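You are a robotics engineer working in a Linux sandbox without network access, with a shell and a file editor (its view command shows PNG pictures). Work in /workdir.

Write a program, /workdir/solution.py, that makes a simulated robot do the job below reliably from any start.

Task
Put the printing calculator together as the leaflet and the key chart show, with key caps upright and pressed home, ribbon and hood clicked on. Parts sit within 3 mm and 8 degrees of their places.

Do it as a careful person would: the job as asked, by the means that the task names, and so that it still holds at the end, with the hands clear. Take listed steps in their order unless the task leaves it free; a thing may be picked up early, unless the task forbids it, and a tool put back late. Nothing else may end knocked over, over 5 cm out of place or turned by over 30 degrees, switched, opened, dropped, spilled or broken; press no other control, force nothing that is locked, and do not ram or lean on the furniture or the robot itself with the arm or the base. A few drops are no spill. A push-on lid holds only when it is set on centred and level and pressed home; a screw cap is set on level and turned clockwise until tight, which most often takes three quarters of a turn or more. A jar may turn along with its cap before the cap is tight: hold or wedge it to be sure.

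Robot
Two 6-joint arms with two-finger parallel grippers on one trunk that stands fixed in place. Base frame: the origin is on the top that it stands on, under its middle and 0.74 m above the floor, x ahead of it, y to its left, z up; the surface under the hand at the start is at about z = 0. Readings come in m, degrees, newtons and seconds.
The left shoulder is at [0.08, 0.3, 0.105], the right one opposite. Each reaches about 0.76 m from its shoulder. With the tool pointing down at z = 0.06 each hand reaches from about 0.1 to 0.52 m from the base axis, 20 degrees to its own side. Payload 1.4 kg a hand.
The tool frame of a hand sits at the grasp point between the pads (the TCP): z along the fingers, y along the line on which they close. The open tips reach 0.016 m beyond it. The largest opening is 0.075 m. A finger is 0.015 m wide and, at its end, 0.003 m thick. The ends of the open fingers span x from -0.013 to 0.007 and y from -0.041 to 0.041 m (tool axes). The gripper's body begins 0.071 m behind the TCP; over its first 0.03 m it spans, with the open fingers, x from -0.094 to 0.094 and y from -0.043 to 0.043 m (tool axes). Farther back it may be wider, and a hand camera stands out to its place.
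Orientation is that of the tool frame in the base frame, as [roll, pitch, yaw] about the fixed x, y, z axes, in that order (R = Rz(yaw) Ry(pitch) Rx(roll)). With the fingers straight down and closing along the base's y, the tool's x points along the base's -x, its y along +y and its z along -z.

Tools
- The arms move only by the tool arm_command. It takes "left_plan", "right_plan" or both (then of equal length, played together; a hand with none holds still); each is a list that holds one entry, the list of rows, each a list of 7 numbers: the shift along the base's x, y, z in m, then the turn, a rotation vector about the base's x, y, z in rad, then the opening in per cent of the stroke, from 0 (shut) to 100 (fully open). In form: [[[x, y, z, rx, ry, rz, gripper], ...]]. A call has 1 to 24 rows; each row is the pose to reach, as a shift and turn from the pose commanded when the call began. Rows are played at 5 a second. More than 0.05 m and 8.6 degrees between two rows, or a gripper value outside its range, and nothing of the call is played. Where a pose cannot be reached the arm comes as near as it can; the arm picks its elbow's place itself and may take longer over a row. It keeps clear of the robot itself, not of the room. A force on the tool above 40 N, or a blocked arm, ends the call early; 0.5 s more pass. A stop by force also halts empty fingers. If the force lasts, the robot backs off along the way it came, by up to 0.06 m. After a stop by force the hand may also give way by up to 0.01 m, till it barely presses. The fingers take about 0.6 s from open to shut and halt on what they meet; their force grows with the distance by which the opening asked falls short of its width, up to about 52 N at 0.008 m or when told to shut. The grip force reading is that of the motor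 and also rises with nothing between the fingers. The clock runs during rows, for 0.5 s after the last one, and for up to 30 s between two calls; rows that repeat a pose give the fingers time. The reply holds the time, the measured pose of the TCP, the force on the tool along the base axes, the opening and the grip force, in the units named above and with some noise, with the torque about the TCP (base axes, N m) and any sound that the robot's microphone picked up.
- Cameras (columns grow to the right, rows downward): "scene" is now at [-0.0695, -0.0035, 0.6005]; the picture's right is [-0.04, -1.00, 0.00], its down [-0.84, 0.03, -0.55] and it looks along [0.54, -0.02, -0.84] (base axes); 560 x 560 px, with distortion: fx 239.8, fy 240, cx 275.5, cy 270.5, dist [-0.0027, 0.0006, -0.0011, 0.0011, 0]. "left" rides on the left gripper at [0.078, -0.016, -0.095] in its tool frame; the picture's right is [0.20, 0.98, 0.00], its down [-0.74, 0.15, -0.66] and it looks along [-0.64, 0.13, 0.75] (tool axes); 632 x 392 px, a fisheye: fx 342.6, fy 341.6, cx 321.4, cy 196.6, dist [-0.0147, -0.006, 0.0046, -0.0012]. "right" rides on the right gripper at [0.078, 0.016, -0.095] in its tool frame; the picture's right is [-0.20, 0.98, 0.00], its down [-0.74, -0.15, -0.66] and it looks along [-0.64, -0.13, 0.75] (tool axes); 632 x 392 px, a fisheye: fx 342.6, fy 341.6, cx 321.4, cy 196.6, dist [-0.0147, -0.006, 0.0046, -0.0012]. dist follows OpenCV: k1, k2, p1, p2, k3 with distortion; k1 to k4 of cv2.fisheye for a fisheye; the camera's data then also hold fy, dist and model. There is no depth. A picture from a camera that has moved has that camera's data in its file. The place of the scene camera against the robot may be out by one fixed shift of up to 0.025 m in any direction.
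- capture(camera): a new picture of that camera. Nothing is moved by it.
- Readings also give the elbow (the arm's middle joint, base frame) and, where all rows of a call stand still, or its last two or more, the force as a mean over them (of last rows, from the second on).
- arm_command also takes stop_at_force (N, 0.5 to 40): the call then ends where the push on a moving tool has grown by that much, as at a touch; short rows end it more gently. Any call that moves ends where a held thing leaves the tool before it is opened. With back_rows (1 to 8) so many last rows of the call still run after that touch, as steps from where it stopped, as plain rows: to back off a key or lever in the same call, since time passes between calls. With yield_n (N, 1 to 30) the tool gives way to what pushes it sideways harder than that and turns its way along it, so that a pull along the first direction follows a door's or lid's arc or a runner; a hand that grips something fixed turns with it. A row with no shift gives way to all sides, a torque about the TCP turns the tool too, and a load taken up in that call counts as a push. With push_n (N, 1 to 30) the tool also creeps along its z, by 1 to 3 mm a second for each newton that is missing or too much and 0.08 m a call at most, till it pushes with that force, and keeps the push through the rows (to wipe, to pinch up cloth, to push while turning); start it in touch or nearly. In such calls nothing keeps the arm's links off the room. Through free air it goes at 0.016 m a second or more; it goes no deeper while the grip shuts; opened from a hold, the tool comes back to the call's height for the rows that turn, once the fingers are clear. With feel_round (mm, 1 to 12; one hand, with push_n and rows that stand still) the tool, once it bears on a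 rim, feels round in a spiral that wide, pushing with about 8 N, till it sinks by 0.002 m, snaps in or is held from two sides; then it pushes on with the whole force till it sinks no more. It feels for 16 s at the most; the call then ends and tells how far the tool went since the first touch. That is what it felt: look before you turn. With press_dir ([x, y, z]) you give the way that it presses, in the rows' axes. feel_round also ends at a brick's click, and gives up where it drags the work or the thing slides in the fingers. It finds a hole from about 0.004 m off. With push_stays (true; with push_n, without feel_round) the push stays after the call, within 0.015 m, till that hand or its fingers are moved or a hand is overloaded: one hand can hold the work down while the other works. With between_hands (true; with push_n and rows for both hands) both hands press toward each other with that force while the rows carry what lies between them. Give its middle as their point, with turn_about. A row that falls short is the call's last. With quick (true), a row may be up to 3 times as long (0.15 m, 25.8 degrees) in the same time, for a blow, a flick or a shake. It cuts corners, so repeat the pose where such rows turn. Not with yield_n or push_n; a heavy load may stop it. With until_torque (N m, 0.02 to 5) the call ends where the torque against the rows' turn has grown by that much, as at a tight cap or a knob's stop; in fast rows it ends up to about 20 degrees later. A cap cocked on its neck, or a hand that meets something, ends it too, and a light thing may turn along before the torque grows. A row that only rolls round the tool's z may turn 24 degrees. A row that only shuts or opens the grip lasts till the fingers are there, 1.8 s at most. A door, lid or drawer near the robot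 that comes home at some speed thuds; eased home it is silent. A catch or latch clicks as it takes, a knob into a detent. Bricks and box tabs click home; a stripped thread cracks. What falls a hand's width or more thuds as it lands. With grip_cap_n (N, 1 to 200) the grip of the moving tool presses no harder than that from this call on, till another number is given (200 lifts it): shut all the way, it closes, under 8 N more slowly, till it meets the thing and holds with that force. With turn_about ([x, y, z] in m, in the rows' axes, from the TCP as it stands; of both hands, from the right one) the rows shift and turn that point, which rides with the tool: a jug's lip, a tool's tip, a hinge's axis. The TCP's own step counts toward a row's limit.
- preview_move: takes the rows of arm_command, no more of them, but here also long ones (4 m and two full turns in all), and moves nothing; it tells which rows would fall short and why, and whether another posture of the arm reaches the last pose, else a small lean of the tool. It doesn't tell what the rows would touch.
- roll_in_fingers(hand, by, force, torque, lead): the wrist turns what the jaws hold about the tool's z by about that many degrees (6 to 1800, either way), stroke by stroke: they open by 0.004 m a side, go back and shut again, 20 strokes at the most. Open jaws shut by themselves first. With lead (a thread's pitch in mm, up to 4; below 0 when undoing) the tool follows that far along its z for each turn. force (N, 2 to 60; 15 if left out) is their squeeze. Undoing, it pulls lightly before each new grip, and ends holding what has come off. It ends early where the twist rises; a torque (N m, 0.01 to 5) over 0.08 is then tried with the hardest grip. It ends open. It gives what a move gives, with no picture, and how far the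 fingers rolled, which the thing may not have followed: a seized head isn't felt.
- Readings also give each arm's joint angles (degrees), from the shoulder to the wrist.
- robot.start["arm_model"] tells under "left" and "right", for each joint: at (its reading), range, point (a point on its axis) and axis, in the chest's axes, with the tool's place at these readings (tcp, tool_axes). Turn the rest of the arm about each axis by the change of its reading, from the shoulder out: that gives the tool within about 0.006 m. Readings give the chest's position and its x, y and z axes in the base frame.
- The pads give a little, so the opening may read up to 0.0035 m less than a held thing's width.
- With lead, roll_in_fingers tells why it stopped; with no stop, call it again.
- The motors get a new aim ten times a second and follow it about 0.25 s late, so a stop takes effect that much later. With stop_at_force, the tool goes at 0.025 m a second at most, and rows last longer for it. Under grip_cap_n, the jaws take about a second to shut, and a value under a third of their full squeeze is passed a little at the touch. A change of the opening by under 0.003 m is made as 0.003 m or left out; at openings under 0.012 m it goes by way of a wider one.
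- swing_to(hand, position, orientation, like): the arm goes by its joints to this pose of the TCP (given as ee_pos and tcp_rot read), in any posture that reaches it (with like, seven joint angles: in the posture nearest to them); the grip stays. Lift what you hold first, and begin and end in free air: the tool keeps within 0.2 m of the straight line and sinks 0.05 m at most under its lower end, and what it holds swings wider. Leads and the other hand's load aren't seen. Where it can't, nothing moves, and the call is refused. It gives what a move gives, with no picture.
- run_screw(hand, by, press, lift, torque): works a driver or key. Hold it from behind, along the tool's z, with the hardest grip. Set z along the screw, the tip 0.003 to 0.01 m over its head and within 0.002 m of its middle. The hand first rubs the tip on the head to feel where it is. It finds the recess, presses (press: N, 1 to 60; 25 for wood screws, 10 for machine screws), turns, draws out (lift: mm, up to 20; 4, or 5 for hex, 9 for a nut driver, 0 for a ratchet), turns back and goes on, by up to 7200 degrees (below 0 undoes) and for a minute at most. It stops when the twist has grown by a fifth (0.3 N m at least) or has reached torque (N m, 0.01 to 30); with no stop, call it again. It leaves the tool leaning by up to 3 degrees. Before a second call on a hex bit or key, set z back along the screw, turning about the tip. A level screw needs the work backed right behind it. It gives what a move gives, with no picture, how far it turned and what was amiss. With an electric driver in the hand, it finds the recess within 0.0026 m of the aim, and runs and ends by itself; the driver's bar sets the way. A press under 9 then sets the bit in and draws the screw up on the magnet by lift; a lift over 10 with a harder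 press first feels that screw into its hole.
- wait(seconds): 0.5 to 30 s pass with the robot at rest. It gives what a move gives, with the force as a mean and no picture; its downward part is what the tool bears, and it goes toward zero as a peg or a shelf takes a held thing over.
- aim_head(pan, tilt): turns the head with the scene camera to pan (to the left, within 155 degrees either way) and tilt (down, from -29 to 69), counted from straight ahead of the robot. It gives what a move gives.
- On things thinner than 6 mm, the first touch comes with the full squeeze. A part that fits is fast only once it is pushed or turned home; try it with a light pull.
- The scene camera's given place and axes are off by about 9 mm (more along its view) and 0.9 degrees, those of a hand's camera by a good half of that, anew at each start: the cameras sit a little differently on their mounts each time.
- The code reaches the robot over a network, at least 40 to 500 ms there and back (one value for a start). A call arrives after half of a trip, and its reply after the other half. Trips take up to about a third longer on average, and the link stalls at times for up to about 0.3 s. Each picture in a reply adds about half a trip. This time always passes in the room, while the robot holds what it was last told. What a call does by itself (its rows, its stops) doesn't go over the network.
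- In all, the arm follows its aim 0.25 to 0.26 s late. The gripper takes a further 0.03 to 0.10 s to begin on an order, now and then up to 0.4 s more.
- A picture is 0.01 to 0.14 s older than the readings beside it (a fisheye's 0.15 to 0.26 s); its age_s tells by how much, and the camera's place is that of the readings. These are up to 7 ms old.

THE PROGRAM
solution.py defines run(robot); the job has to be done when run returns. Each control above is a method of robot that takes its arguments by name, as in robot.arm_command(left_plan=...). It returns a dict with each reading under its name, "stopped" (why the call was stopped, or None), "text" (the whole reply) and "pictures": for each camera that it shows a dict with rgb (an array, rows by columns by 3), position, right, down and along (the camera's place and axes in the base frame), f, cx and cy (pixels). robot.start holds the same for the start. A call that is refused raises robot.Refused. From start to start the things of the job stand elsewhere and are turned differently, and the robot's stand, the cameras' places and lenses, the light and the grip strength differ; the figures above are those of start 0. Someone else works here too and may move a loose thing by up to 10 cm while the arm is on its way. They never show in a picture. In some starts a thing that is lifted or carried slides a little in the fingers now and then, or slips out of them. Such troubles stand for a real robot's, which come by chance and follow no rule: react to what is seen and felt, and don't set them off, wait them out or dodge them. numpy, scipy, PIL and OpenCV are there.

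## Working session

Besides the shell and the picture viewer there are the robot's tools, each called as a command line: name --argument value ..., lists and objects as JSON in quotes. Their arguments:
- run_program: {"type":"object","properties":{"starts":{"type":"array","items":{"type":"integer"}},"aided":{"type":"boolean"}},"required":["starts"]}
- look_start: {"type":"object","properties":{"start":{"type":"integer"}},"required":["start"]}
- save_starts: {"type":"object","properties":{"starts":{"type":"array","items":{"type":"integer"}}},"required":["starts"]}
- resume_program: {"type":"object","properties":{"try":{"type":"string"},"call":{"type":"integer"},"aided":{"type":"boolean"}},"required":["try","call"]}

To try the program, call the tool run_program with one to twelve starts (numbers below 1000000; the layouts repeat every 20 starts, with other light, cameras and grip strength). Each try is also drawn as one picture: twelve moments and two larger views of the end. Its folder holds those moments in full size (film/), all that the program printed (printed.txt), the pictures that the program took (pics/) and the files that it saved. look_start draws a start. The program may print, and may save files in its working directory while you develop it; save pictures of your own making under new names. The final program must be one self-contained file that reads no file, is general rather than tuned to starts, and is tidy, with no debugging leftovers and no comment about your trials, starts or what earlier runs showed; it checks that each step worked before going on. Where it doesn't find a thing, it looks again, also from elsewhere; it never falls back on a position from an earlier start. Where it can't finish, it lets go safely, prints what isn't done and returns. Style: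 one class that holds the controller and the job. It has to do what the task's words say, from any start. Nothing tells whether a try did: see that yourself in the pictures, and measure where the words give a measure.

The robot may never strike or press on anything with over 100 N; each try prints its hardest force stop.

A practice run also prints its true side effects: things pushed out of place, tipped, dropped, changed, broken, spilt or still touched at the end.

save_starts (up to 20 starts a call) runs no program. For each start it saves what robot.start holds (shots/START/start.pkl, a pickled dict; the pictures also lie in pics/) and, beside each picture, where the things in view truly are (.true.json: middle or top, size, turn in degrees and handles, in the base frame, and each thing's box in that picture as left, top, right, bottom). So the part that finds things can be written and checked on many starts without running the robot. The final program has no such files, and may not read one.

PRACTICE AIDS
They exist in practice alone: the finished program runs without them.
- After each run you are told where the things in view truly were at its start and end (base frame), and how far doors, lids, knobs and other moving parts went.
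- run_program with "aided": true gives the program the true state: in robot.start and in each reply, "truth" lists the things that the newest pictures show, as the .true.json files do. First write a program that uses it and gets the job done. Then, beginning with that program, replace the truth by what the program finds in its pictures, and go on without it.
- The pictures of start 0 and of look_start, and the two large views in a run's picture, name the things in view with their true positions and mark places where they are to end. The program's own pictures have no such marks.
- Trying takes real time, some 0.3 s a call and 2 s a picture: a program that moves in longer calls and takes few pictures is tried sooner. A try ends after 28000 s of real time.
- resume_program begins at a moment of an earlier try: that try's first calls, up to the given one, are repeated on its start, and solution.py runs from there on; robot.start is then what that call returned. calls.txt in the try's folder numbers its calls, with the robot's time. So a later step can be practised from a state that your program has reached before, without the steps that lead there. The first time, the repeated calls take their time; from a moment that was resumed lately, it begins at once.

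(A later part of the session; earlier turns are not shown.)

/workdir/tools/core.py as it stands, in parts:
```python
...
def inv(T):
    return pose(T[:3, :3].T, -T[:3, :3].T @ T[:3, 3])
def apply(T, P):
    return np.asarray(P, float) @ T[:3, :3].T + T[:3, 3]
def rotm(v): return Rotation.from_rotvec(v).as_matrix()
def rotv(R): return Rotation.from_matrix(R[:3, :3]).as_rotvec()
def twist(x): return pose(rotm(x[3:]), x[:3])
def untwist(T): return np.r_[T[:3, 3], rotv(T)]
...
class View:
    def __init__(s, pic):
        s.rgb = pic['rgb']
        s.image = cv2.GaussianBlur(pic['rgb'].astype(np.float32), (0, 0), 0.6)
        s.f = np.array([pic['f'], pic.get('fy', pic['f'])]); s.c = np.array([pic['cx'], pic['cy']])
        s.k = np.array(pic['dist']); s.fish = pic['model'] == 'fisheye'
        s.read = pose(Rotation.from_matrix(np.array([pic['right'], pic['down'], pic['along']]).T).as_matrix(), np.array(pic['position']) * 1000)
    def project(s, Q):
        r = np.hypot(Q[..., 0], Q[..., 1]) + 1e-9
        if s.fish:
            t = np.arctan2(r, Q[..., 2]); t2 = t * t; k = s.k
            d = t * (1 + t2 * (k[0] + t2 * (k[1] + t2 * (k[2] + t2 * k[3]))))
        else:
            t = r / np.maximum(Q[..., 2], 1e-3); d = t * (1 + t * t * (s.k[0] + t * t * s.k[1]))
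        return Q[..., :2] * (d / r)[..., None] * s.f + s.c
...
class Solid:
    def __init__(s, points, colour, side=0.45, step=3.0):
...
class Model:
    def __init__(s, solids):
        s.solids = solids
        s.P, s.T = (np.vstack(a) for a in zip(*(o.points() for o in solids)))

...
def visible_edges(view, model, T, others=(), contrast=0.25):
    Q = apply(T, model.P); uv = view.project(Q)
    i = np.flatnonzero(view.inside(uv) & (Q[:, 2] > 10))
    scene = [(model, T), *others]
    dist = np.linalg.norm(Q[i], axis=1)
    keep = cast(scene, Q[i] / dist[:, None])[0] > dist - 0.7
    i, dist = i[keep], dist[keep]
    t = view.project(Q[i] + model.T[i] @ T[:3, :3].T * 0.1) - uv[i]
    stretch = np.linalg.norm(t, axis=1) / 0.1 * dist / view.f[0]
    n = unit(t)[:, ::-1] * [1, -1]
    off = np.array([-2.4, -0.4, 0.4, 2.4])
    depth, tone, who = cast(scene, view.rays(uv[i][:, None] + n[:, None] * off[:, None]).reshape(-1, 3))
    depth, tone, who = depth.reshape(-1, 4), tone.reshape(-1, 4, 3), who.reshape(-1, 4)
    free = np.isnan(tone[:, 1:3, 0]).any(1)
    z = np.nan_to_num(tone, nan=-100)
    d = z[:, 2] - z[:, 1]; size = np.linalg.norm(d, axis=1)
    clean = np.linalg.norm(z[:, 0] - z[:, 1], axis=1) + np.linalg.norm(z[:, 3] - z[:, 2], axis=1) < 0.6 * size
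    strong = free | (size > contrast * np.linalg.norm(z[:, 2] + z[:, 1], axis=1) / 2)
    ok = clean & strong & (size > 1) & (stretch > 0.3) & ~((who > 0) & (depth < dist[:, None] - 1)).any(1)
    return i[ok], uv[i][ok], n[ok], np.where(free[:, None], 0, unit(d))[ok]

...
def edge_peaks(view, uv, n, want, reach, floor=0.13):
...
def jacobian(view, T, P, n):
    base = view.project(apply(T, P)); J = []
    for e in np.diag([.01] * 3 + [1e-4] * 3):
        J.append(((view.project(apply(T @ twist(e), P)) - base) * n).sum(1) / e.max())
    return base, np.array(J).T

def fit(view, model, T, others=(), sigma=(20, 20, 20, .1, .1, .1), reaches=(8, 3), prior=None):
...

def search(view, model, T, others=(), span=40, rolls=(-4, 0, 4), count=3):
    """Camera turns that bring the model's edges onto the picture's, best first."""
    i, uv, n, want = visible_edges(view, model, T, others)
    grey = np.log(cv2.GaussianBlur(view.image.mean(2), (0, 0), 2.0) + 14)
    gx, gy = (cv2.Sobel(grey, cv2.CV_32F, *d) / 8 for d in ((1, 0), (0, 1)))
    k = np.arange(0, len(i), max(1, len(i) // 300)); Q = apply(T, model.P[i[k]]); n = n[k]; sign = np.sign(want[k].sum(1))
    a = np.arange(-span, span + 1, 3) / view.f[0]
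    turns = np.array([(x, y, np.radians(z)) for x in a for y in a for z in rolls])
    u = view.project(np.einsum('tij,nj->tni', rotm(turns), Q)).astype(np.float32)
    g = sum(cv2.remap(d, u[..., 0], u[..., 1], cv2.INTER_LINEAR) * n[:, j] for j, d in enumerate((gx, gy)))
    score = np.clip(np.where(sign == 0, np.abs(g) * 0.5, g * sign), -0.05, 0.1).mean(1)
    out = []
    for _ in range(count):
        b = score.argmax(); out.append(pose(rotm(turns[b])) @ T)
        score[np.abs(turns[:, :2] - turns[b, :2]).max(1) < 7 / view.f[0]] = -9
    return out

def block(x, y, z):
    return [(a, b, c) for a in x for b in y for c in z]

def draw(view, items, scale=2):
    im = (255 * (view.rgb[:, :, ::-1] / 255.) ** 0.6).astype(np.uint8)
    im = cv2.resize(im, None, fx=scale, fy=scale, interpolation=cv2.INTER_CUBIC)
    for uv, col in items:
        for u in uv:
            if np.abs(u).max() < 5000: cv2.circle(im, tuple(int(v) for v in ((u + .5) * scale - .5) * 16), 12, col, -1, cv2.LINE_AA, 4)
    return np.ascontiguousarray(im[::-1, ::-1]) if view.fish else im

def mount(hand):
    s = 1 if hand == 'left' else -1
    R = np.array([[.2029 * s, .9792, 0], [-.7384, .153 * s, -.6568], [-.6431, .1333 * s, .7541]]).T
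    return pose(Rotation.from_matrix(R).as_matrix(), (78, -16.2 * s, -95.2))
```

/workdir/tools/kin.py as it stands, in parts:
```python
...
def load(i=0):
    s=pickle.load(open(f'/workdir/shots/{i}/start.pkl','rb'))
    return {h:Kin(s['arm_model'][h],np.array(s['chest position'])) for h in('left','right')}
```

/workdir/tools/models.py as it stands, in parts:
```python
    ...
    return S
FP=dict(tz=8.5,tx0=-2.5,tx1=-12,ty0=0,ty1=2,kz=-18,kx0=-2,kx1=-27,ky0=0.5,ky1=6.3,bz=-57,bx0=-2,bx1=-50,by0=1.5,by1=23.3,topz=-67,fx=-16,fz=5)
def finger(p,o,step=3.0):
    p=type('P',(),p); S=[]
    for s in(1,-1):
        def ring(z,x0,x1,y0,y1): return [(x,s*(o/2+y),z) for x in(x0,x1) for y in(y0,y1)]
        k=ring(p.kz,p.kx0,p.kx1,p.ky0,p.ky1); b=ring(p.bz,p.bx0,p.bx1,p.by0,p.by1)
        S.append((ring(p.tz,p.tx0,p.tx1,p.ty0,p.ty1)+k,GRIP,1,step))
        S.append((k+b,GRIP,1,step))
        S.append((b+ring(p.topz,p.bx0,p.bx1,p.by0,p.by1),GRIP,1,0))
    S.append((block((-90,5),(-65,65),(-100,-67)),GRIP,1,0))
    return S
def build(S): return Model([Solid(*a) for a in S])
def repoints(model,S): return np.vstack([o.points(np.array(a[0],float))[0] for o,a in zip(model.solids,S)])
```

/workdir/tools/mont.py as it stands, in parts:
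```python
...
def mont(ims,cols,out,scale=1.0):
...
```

View /workdir/scratch/z.png

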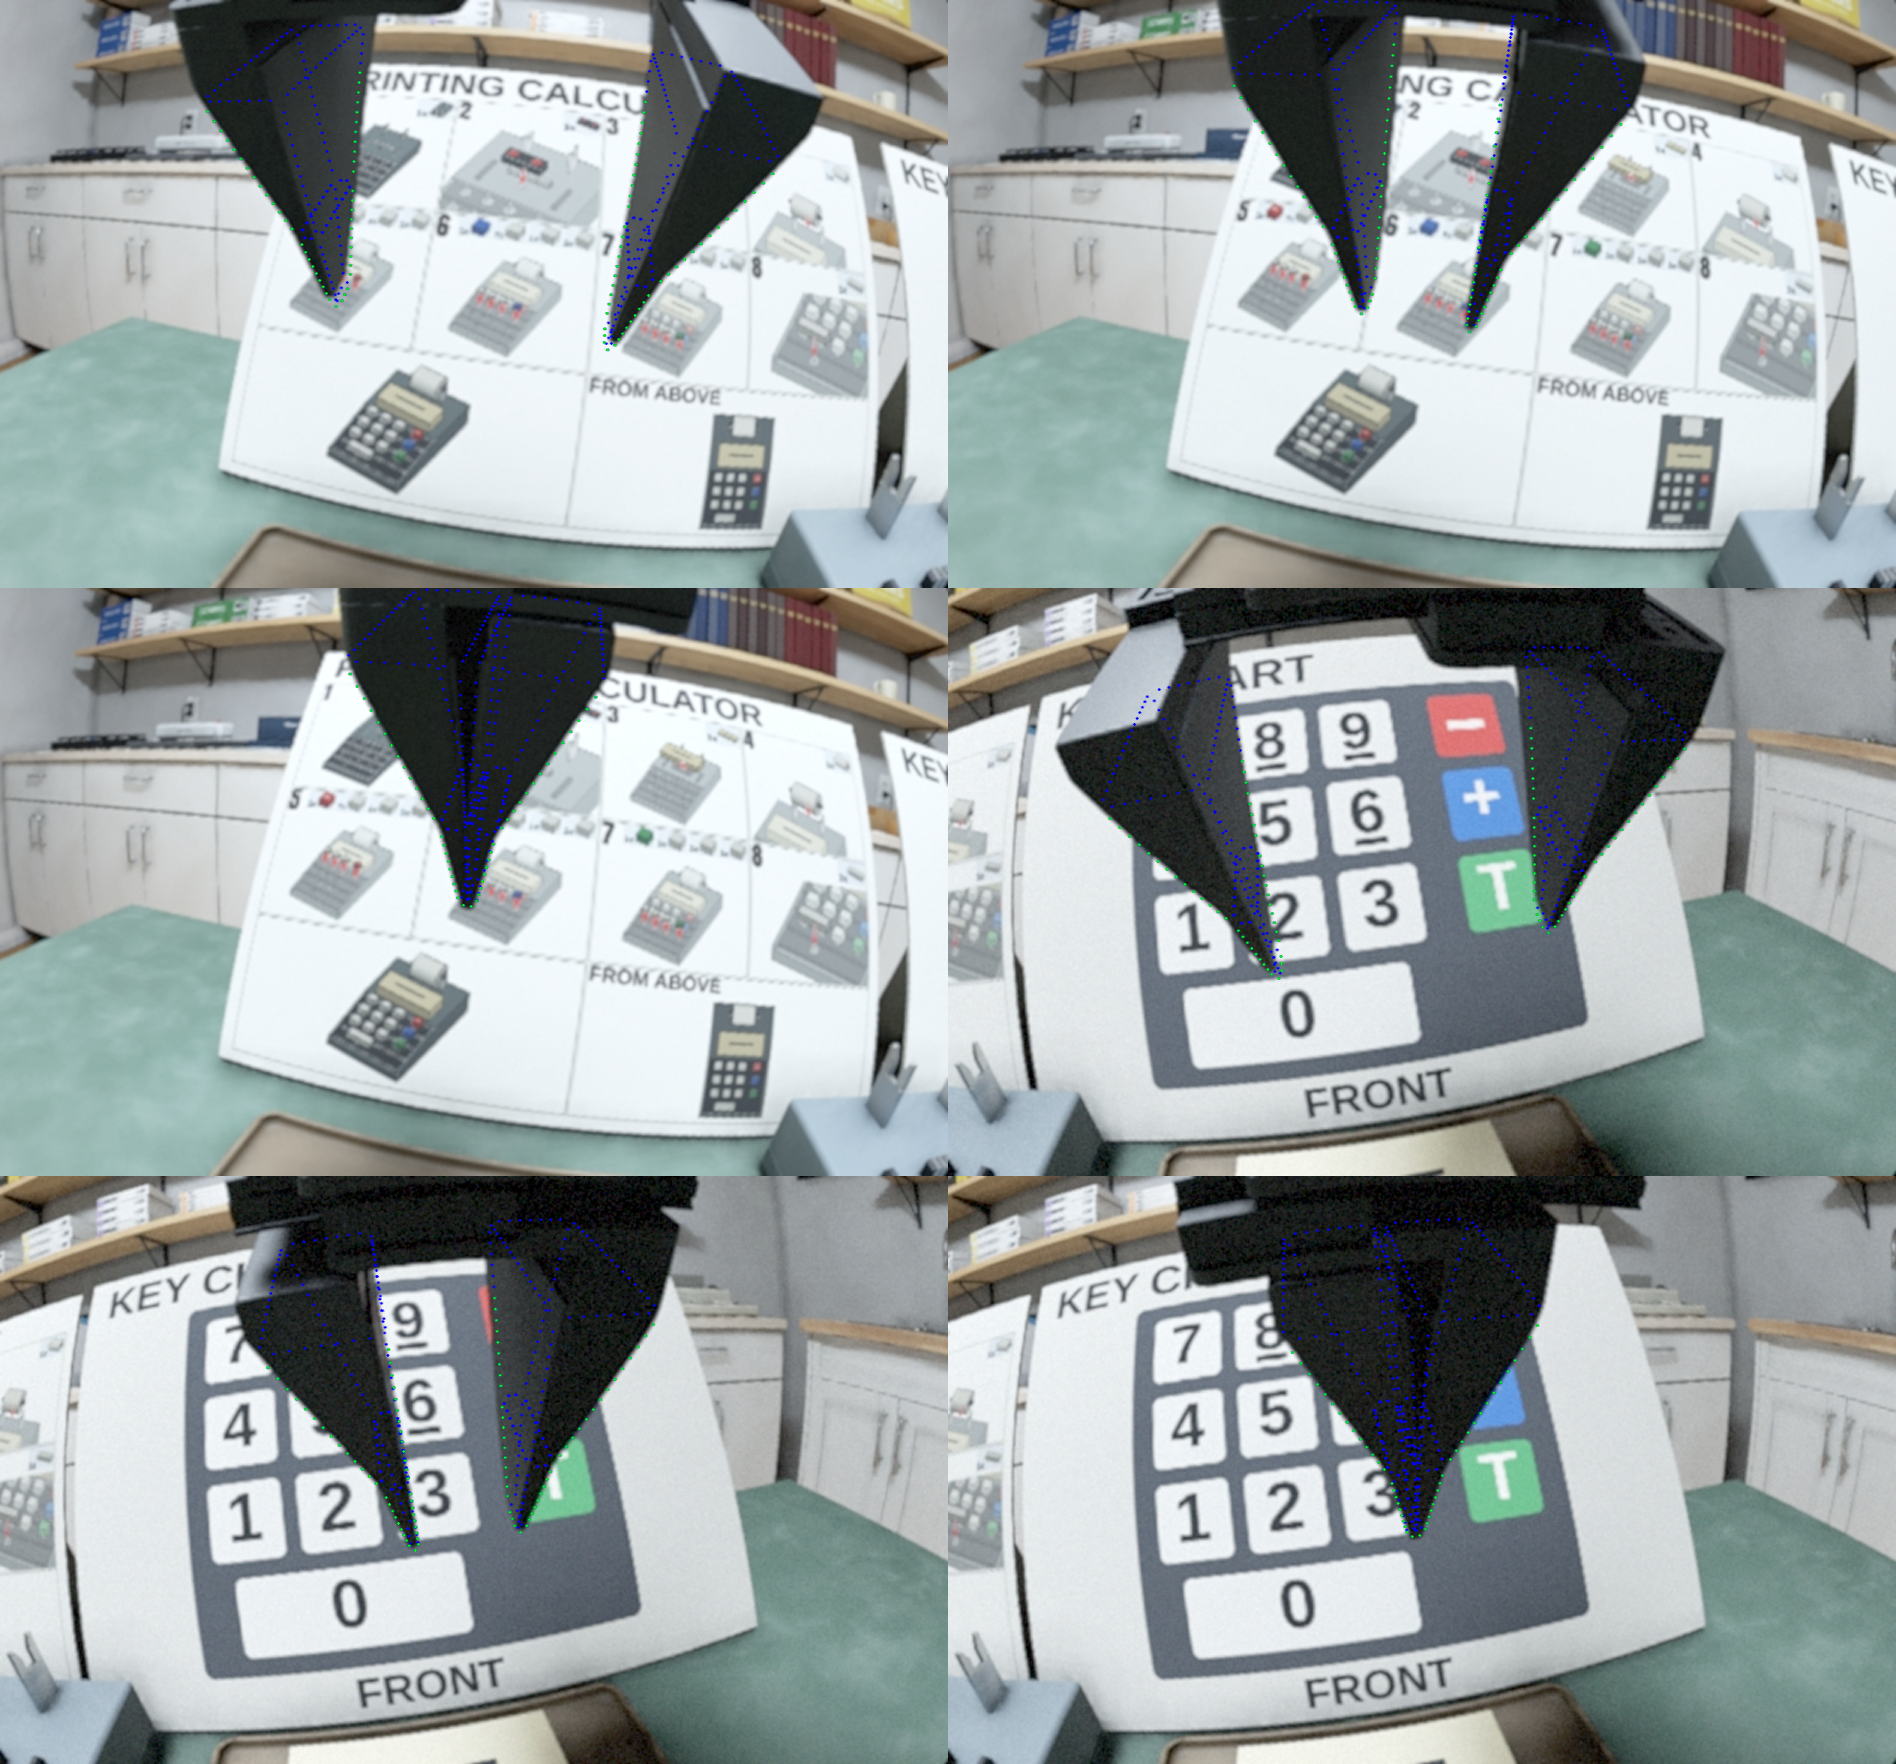

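```bash
cd /workdir; python3 - <<'EOF'
import re
s=open('tools/core.py').read()
s=s.replace("""    def __init__(s, solids):
        s.solids = solids""","""    def __init__(s, solids, behind=None):
        s.solids = solids; s.behind = behind""")
s=s.replace("""    free = np.isnan(tone[:, 1:3, 0]).any(1)""","""    if model.behind is not None: tone[who < 0] = model.behind
    free = np.isnan(tone[:, 1:3, 0]).any(1)""")
open('tools/core.py','w').write(s)
s=open('tools/models.py').read()
s=s.replace("def build(S): return Model([Solid(*a) for a in S])","def build(S,behind=None): return Model([Solid(*a) for a in S],behind)")
s+='''
def adjust(shots,groups,params,sig,shape,reaches,psig,behind=None,verbose=True):
    """shots: (view,group,arg,others); groups: {g:[T,prior]}; shape(params,arg)."""
    names=list(sig); p0=dict(params); params=dict(params); G=list(groups); n=len(names)+1
    bias=0
    for reach in reaches:
        cache={}; data=[]
        for v,g,arg,others in shots:
            if arg not in cache:
                m=build(shape(params,arg),behind)
                cache[arg]=(m,[(repoints(m,shape({**params,k:params[k]+.01},arg))-m.P)/.01 for k in names])
            m,dP=cache[arg]; T=groups[g][0]
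            i,uv,nn,want=visible_edges(v,m,T,others)
            at,q,pol=edge_peaks(v,uv,nn,want,reach)
            base,J=jacobian(v,T,m.P[i],nn)
            Jp=np.array([((v.project(apply(T,m.P[i]+.01*d[i]))-base)*nn).sum(1)/.01 for d in dP]).T.reshape(len(i),-1)
            data.append((G.index(g),at,q,pol,J,Jp))
        N=n+6*len(G); x=np.zeros(N); x[n-1]=bias
        W=np.r_[[1/sig[k]**2 for k in names],1,np.tile(1/np.array(psig,float)**2,len(G))]
        off=np.r_[[params[k]-p0[k] for k in names],0,np.concatenate([untwist(inv(groups[g][1])@groups[g][0]) for g in G])]
        for scale in np.geomspace(reach*.6,max(.6,reach/5),5):
            H=np.diag(W); b=-W*(off+x); st=[]
            for gi,at,q,pol,J,Jp in data:
                ix=np.r_[np.arange(n),n+6*gi+np.arange(6)]
                e=at-(Jp@x[:n-1]+J@x[ix[n:]])[:,None]+pol*x[n-1]
                w=np.minimum(q,.5)*2/(1+(e/scale)**2)**2; k=w.argmax(1)[:,None]
                e,w,pl=(np.take_along_axis(a,k,1)[:,0] for a in(e,w,pol))
                A=np.c_[Jp,-pl,J]; H[np.ix_(ix,ix)]+=A.T@(A*w[:,None]); b[ix]+=A.T@(w*e); st.append(((np.abs(e)<1)&(w>0)).mean())
            x+=np.linalg.solve(H,b)
        for j,k in enumerate(names): params[k]+=x[j]
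        bias=x[n-1]
        for j,g in enumerate(G): groups[g][0]=groups[g][0]@twist(x[n+6*j:n+6*j+6])
        if verbose: print('reach',reach,'inl',np.round(np.mean(st),3),'bias',round(bias,3))
    sd=np.sqrt(np.diag(np.linalg.inv(H)))
    if verbose: print(' '.join(f'{k}={params[k]:.2f}({sd[j]:.2f})' for j,k in enumerate(names)))
    return params,st
'''
open('tools/models.py','w').write(s)
EOF
cat > scratch/f2.py <<'EOF'
import sys; sys.path.insert(0,'tools')
from models import *; from mont import mont
np.set_printoptions(suppress=True,linewidth=160,precision=2)
L=pickle.load(open('runs/006_start0/log.pkl','rb'))['pics']
BG=(120,120,120)
FP.update(ty0=.3,ky0=1,by0=2.5)
shots=[];groups={}
for tag,h,p,s,t in L[:14]: shots.append((View(p),(0,h),round(s[h+'_opening']*1000,1),()))
for i in range(20):
    s=pickle.load(open(f'shots/{i}/start.pkl','rb'))
    for h in('left','right'): shots.append((View(s['pictures'][h]),(i,h),75.0,()))
for v,g,o,_ in shots:
    if g in groups: continue
    m=build(finger(FP,o),BG); T0=inv(mount(g[1]))
    T=search(v,m,T0,rolls=(0,),count=1)[0]
    T,gd,d=fit(v,m,T,sigma=(5,5,5,.01,.01,.01),prior=T0,reaches=(14,8))
    groups[g]=[T,T0]
P,st=adjust(shots,groups,FP,{k:5 for k in FP if k not in('topz','fx','fz')},finger,(10,8,6,4,4,3,3),(3,3,3,.006,.006,.006),BG)
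print(np.array(st))
A=np.array([np.r_[inv(T)[:3,3]-inv(T0)[:3,3],np.degrees(rotv(inv(T0)@T))] for T,T0 in groups.values()]); print(A); print(A.mean(0),A.std(0))
pickle.dump((P,groups),open('scratch/FP.pkl','wb'))
ims=[]
for k in (0,3,7,10,20,25):
    v,g,o,_=shots[k]; m=build(finger(P,o),BG); T=groups[g][0]; i,uv,n,w=visible_edges(v,m,T)
    ims.append(draw(v,[(uv,(0,255,0))],2.5)[:650,300:1300])
mont(ims,2,'scratch/z.png')
EOF
python3 scratch/f2.py
```

```text
reach 10 inl 0.751 bias -1.197
reach 8 inl 0.821 bias -1.051
reach 6 inl 0.823 bias -1.026
reach 4 inl 0.823 bias -1.183
reach 4 inl 0.83 bias -1.174
reach 3 inl 0.833 bias -1.32
reach 3 inl 0.835 bias -1.325
tz=12.11(0.52) tx0=4.90(0.51) tx1=-7.01(0.52) ty0=0.43(0.20) ty1=2.32(0.15) kz=-14.45(0.53) kx0=4.88(0.50) kx1=-29.65(0.56) ky0=1.28(0.19) ky1=7.13(0.16) bz=-47.86(3.38) bx0=4.80(0.52) bx1=-60.14(3.09) by0=3.51(0.29) by1=21.25(1.43)
[0.93 0.95 0.95 0.95 0.99 0.97 0.05 0.99 0.93 0.98 0.99 0.98 0.92 0.14 0.99 0.91 0.31 0.84 0.96 0.43 0.28 0.87 0.99 0.92 0.99 0.92 0.97 0.81 0.51 0.98 0.96
 0.87 0.93 0.4  1.   0.81 1.   0.92 0.97 0.45 0.92 0.8  0.56 0.78 0.93 0.86 0.94 0.92 1.   0.9  0.94 0.89 0.98 0.92]
[[  7.78   0.05   2.1   -0.09  -0.04  -0.01]
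 [ -0.84  -0.69  -6.81  -0.26  -0.59   0.7 ]
 [  0.25  12.69   2.36   0.03   0.     0.07]
 [ -7.08   3.52   4.6   -0.08   0.41   0.1 ]
 [ -4.74   5.06   2.68   0.23  -0.04   0.12]
 [  2.6    1.7    4.58   0.04  -0.08  -0.02]
 [  3.82 -11.9    0.49   0.08   0.01  -0.1 ]
 [ -0.77  -1.68  -2.21   0.11   0.25  -0.14]
 [ -2.49   1.8    0.1    0.12   0.    -0.17]
 [  1.38  -0.82  -4.8   -0.28   0.22   0.07]
 [  8.06   0.32 -10.1    0.23  -0.2    0.05]
 [ -1.29  -1.41   5.92  -0.8    0.01   0.24]
 [ -3.76  -0.51   2.72  -0.2   -0.52  -0.02]
 [  3.46   1.12   1.48   0.    -0.06  -0.1 ]
 [ -5.08   5.66   9.4   -0.21  -0.21   0.18]
 [ -1.29  -2.6    0.7   -0.34  -0.19   0.27]
 [  1.03  -2.61  -1.17   0.07  -0.07  -0.22]
 [  1.47   0.54  -4.21   0.45  -0.02  -0.06]
 [ -5.43   3.17  -4.98  -0.11   0.06  -0.  ]
 [  2.03  -1.6   12.81   0.02  -0.12  -0.02]
 [  0.94  -0.85  -0.55   0.26   0.04  -0.04]
 [  0.26   0.59  -8.71  -0.01   0.12   0.01]
 [ -4.65   1.38   3.14   0.1    0.21  -0.05]
 [  0.04  -1.6   -0.45   0.27   0.02  -0.25]
 [ -0.6   -2.89  -6.1    0.22  -0.12  -0.18]
 [  2.31   1.28   3.35  -0.13  -0.05   0.12]
 [  0.1    0.08   3.52  -0.38  -0.19   0.22]
 [ -3.8    5.76   0.44  -0.2    0.03   0.34]
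 [ -8.42  -2.57   1.3   -0.31  -0.04   0.23]
 [ -1.84  -2.92  -1.13  -0.17   0.05   0.31]
 [ -2.98   0.9   -0.31   0.4   -0.03  -0.27]
 [  2.09   2.06  -4.59  -0.14   0.09   0.36]
 [  1.77  -7.84  -2.36  -0.02   0.25  -0.04]
 [  3.38   3.08  -7.56  -0.17   0.38  -0.2 ]
 [  2.83   1.33  -5.32  -0.15   0.18   0.2 ]
 [  6.92  -1.69  -1.44  -0.16   0.24   0.01]
 [  1.9    1.21   0.85   0.3    0.11  -0.22]
 [  4.76   1.99  -6.21  -0.17   0.13   0.12]
 [ -5.13  -0.11  10.05  -0.34   0.05   0.5 ]
 [ -2.7   -3.13   1.51  -0.03  -0.05   0.12]]
[-0.09  0.2  -0.12 -0.05  0.01  0.05] [3.81 3.78 4.96 0.24 0.19 0.21]
```

View /workdir/scratch/z.png

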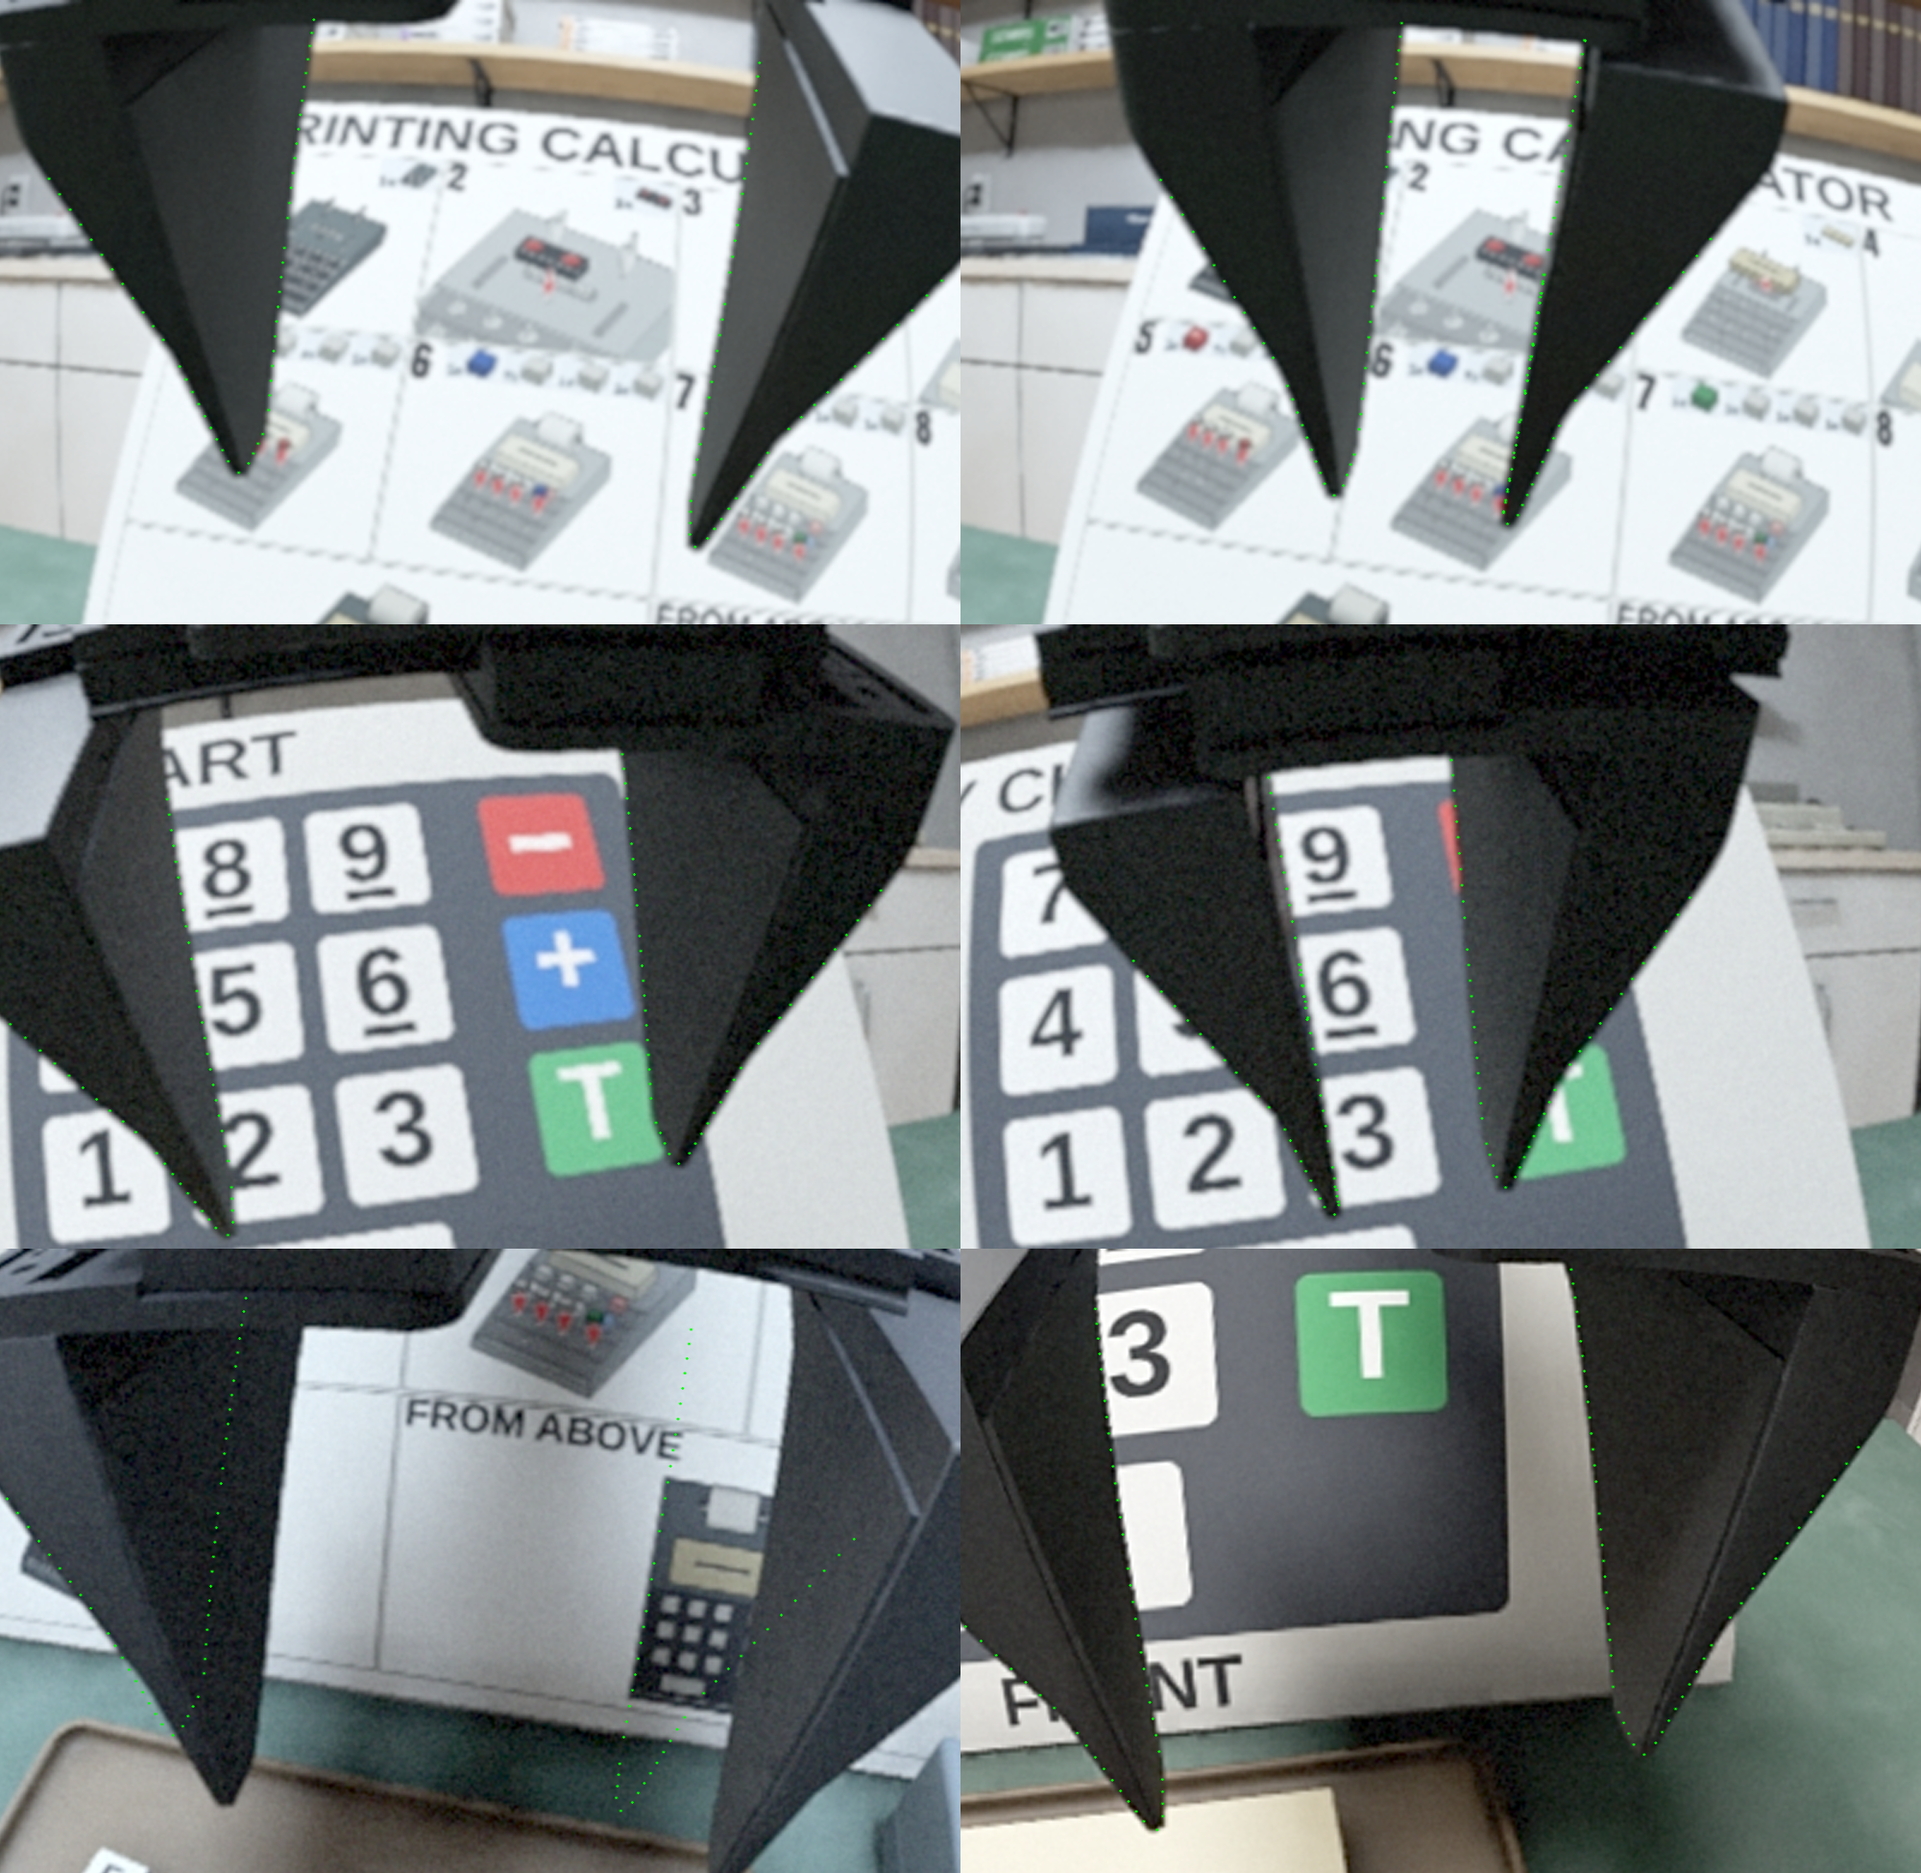

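```bash
cd /workdir; python3 - <<'EOF'
s=open('tools/core.py').read()
a=s.index('def search('); b=s.index('def block(')
s=s[:a]+'''def grid(*axes):
    return np.stack(np.meshgrid(*axes, indexing='ij'), -1).reshape(-1, len(axes)).astype(float)

def search(view, model, T, moves, others=(), count=3, blur=2.0):
    """Of the moves (twists in the camera frame), those that bring the model's edges onto the picture's."""
    i, uv, n, want = visible_edges(view, model, T, others)
    grey = np.log(cv2.GaussianBlur(view.image.mean(2), (0, 0), blur) + 14)
    gx, gy = (cv2.Sobel(grey, cv2.CV_32F, *d) / 8 for d in ((1, 0), (0, 1)))
    k = np.arange(0, len(i), max(1, len(i) // 200)); Q = apply(T, model.P[i[k]]); n = n[k]; sign = np.sign(want[k].sum(1))
    u = view.project(Q @ rotm(moves[:, 3:]).transpose(0, 2, 1) + moves[:, None, :3]).astype(np.float32)
    g = sum(cv2.remap(d, u[..., 0], u[..., 1], cv2.INTER_LINEAR) * n[:, j] for j, d in enumerate((gx, gy)))
    score = np.clip(np.where(sign == 0, np.abs(g) * 0.5, g * sign), -0.1 / blur, 0.2 / blur).mean(1)
    out = []
    for _ in range(count):
        b = score.argmax(); out.append(twist(moves[b]) @ T)
        score[np.abs(u[:, ::10] - u[b, ::10]).mean((1, 2)) < 5] = -9
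    return out

'''+s[b:]
open('tools/core.py','w').write(s)
s=open('tools/models.py').read()
s=s.replace("def adjust(shots,groups,params,sig,shape,reaches,psig,behind=None,verbose=True):","def adjust(shots,groups,params,sig,shape,reaches,psig,behind=None,verbose=True,bsig=1):").replace("for k in names],1,np.tile","for k in names],1/bsig**2,np.tile")
s=s.replace("""        S.append((b+ring(p.topz,p.bx0,p.bx1,p.by0,p.by1),GRIP,1,0))""","""        S.append((b+ring(p.topz,p.bx0,p.bx1,p.by0,p.by1),GRIP,1,step))""")
s=s.replace("S.append((block((-90,5),(-65,65),(-100,-67)),GRIP,1,0))","S.append((block((-90,12),(-65,65),(-100,p.topz)),GRIP,1,0))")
s=s.replace("FP=dict(tz=8.5,tx0=-2.5,tx1=-12,ty0=0,ty1=2,kz=-18,kx0=-2,kx1=-27,ky0=0.5,ky1=6.3,bz=-57,bx0=-2,bx1=-50,by0=1.5,by1=23.3,topz=-67,fx=-16,fz=5)","FP=dict(tz=12,tx0=4.9,tx1=-7,ty0=0.2,ty1=2.3,kz=-14.5,kx0=4.9,kx1=-29,ky0=1,ky1=7,bz=-54,bx0=4.8,bx1=-60,by0=3.3,by1=23.5,topz=-63)")
open('tools/models.py','w').write(s)
s=open('scratch/f2.py').read()
s=s.replace("FP.update(ty0=.3,ky0=1,by0=2.5)\n","")
s=s.replace("in L[:14]:","in L[:6]+L[7:13]:")
s=s.replace("""    T=search(v,m,T0,rolls=(0,),count=1)[0]
    T,gd,d=fit(v,m,T,sigma=(5,5,5,.01,.01,.01),prior=T0,reaches=(14,8))""","""    a=np.arange(-21,21.1,1.5)
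    T,gd,d=max((fit(v,m,T,sigma=(5,5,5,.01,.01,.01),prior=T0,reaches=(8,4)) for T in search(v,m,T0,grid(a,a,np.arange(-20,21,4),[0],[0],[0]),blur=3)),key=lambda r:r[1])""")
s=s.replace("(10,8,6,4,4,3,3),(3,3,3,.006,.006,.006),BG)","(6,4,4,3,3,3),(4,4,4,.006,.006,.006),BG,bsig=.01)").replace("if k not in('topz','fx','fz')","if k not in('topz',)")
open('scratch/f2.py','w').write(s)
EOF
time python3 scratch/f2.py
```

```text
reach 6 inl 0.906 bias -0.0
reach 4 inl 0.903 bias -0.0
reach 4 inl 0.9 bias -0.0
reach 3 inl 0.899 bias -0.0
reach 3 inl 0.899 bias -0.0
reach 3 inl 0.899 bias -0.0
tz=13.09(0.64) tx0=6.79(0.62) tx1=-5.55(0.64) ty0=-0.06(0.06) ty1=2.65(0.07) kz=-13.74(0.66) kx0=6.69(0.61) kx1=-28.78(0.66) ky0=0.80(0.05) ky1=7.46(0.09) bz=-50.79(0.63) bx0=6.51(0.62) bx1=-62.81(0.74) by0=3.44(0.08) by1=23.08(0.13)
[0.92 0.91 0.94 0.92 0.92 0.92 0.96 0.92 0.94 0.95 0.94 0.86 0.95 0.88 0.96 0.8  0.93 0.93 0.92 0.83 0.96 0.89 0.97 0.91 0.96 0.77 0.94 0.95 0.93 0.83 0.88
 0.63 0.97 0.77 0.97 0.89 0.95 0.85 0.89 0.78 0.96 0.78 0.89 0.83 0.92 0.89 0.97 0.86 0.89 0.87 0.96 0.9 ]
[[  9.2    0.13   2.77  -0.07  -0.08  -0.07]
 [  0.54  -0.66  -6.16  -0.28  -0.64   0.7 ]
 [-13.56   8.18  13.37  -0.02   0.42  -0.03]
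 [ -5.6    3.58   5.64  -0.1    0.46   0.08]
 [ -3.53   5.07   3.44   0.27  -0.2    0.07]
 [ -4.06   2.14  -6.11  -0.21   0.11   0.08]
 [ -7.03   4.39   2.74  -0.3    0.26   0.08]
 [  0.75  -1.65  -1.36   0.11   0.29  -0.15]
 [ -1.03   1.67   0.92   0.17   0.01  -0.15]
 [  2.9   -0.79  -4.04  -0.3    0.26   0.08]
 [  9.56   0.35  -9.74   0.26  -0.23  -0.01]
 [  0.01  -1.28   6.71  -0.86  -0.09   0.22]
 [ -2.52  -0.65   3.41  -0.16  -0.65   0.02]
 [  4.83   1.15   2.06  -0.02  -0.13  -0.09]
 [ -8.06   5.36   4.48  -0.07  -0.38   0.18]
 [  0.17  -2.56   1.52  -0.38  -0.18   0.27]
 [  2.4   -2.76  -0.5    0.13  -0.12  -0.19]
 [  2.89   0.53  -3.64   0.49  -0.04  -0.06]
 [ -4.04   3.15  -4.24  -0.09   0.03  -0.01]
 [ -3.73  -1.67   3.04  -0.01  -0.05   0.1 ]
 [  2.42  -0.79   0.11   0.26   0.03  -0.09]
 [  1.75   0.54  -8.13  -0.01   0.12   0.05]
 [ -3.26   1.37   3.94   0.11   0.17  -0.06]
 [  1.48  -1.66   0.26   0.27   0.01  -0.22]
 [  0.88  -2.89  -5.54   0.22  -0.13  -0.2 ]
 [ -3.3    1.46  -5.64  -0.32   0.03   0.24]
 [  1.43   0.07   4.18  -0.36  -0.28   0.2 ]
 [ -2.37   5.91   1.31  -0.21   0.06   0.28]
 [ -7.3   -2.89   2.09  -0.16   0.14   0.26]
 [ -0.48  -2.8   -0.4   -0.22   0.     0.28]
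 [ -1.69   0.91   0.46   0.44  -0.13  -0.3 ]
 [  3.56   2.11  -3.9   -0.12   0.11   0.33]
 [  3.24  -7.8   -1.72  -0.02   0.24  -0.07]
 [  4.98   2.93  -6.99  -0.17   0.43  -0.12]
 [  4.27   1.4   -4.71  -0.15   0.16   0.16]
 [  8.34  -1.7   -0.8   -0.18   0.21   0.04]
 [  3.2    1.08   1.53   0.36   0.03  -0.2 ]
 [  6.17   2.01  -5.63  -0.16   0.1    0.12]
 [ -3.68  -0.09  10.91  -0.33   0.02   0.47]
 [ -1.29  -3.13   2.25  -0.03  -0.09   0.12]]
[-0.04  0.49 -0.05 -0.06  0.01  0.06] [4.78 2.95 4.92 0.26 0.24 0.2 ]
real	0m6.876s
user	0m6.591s
sys	0m0.778s
```

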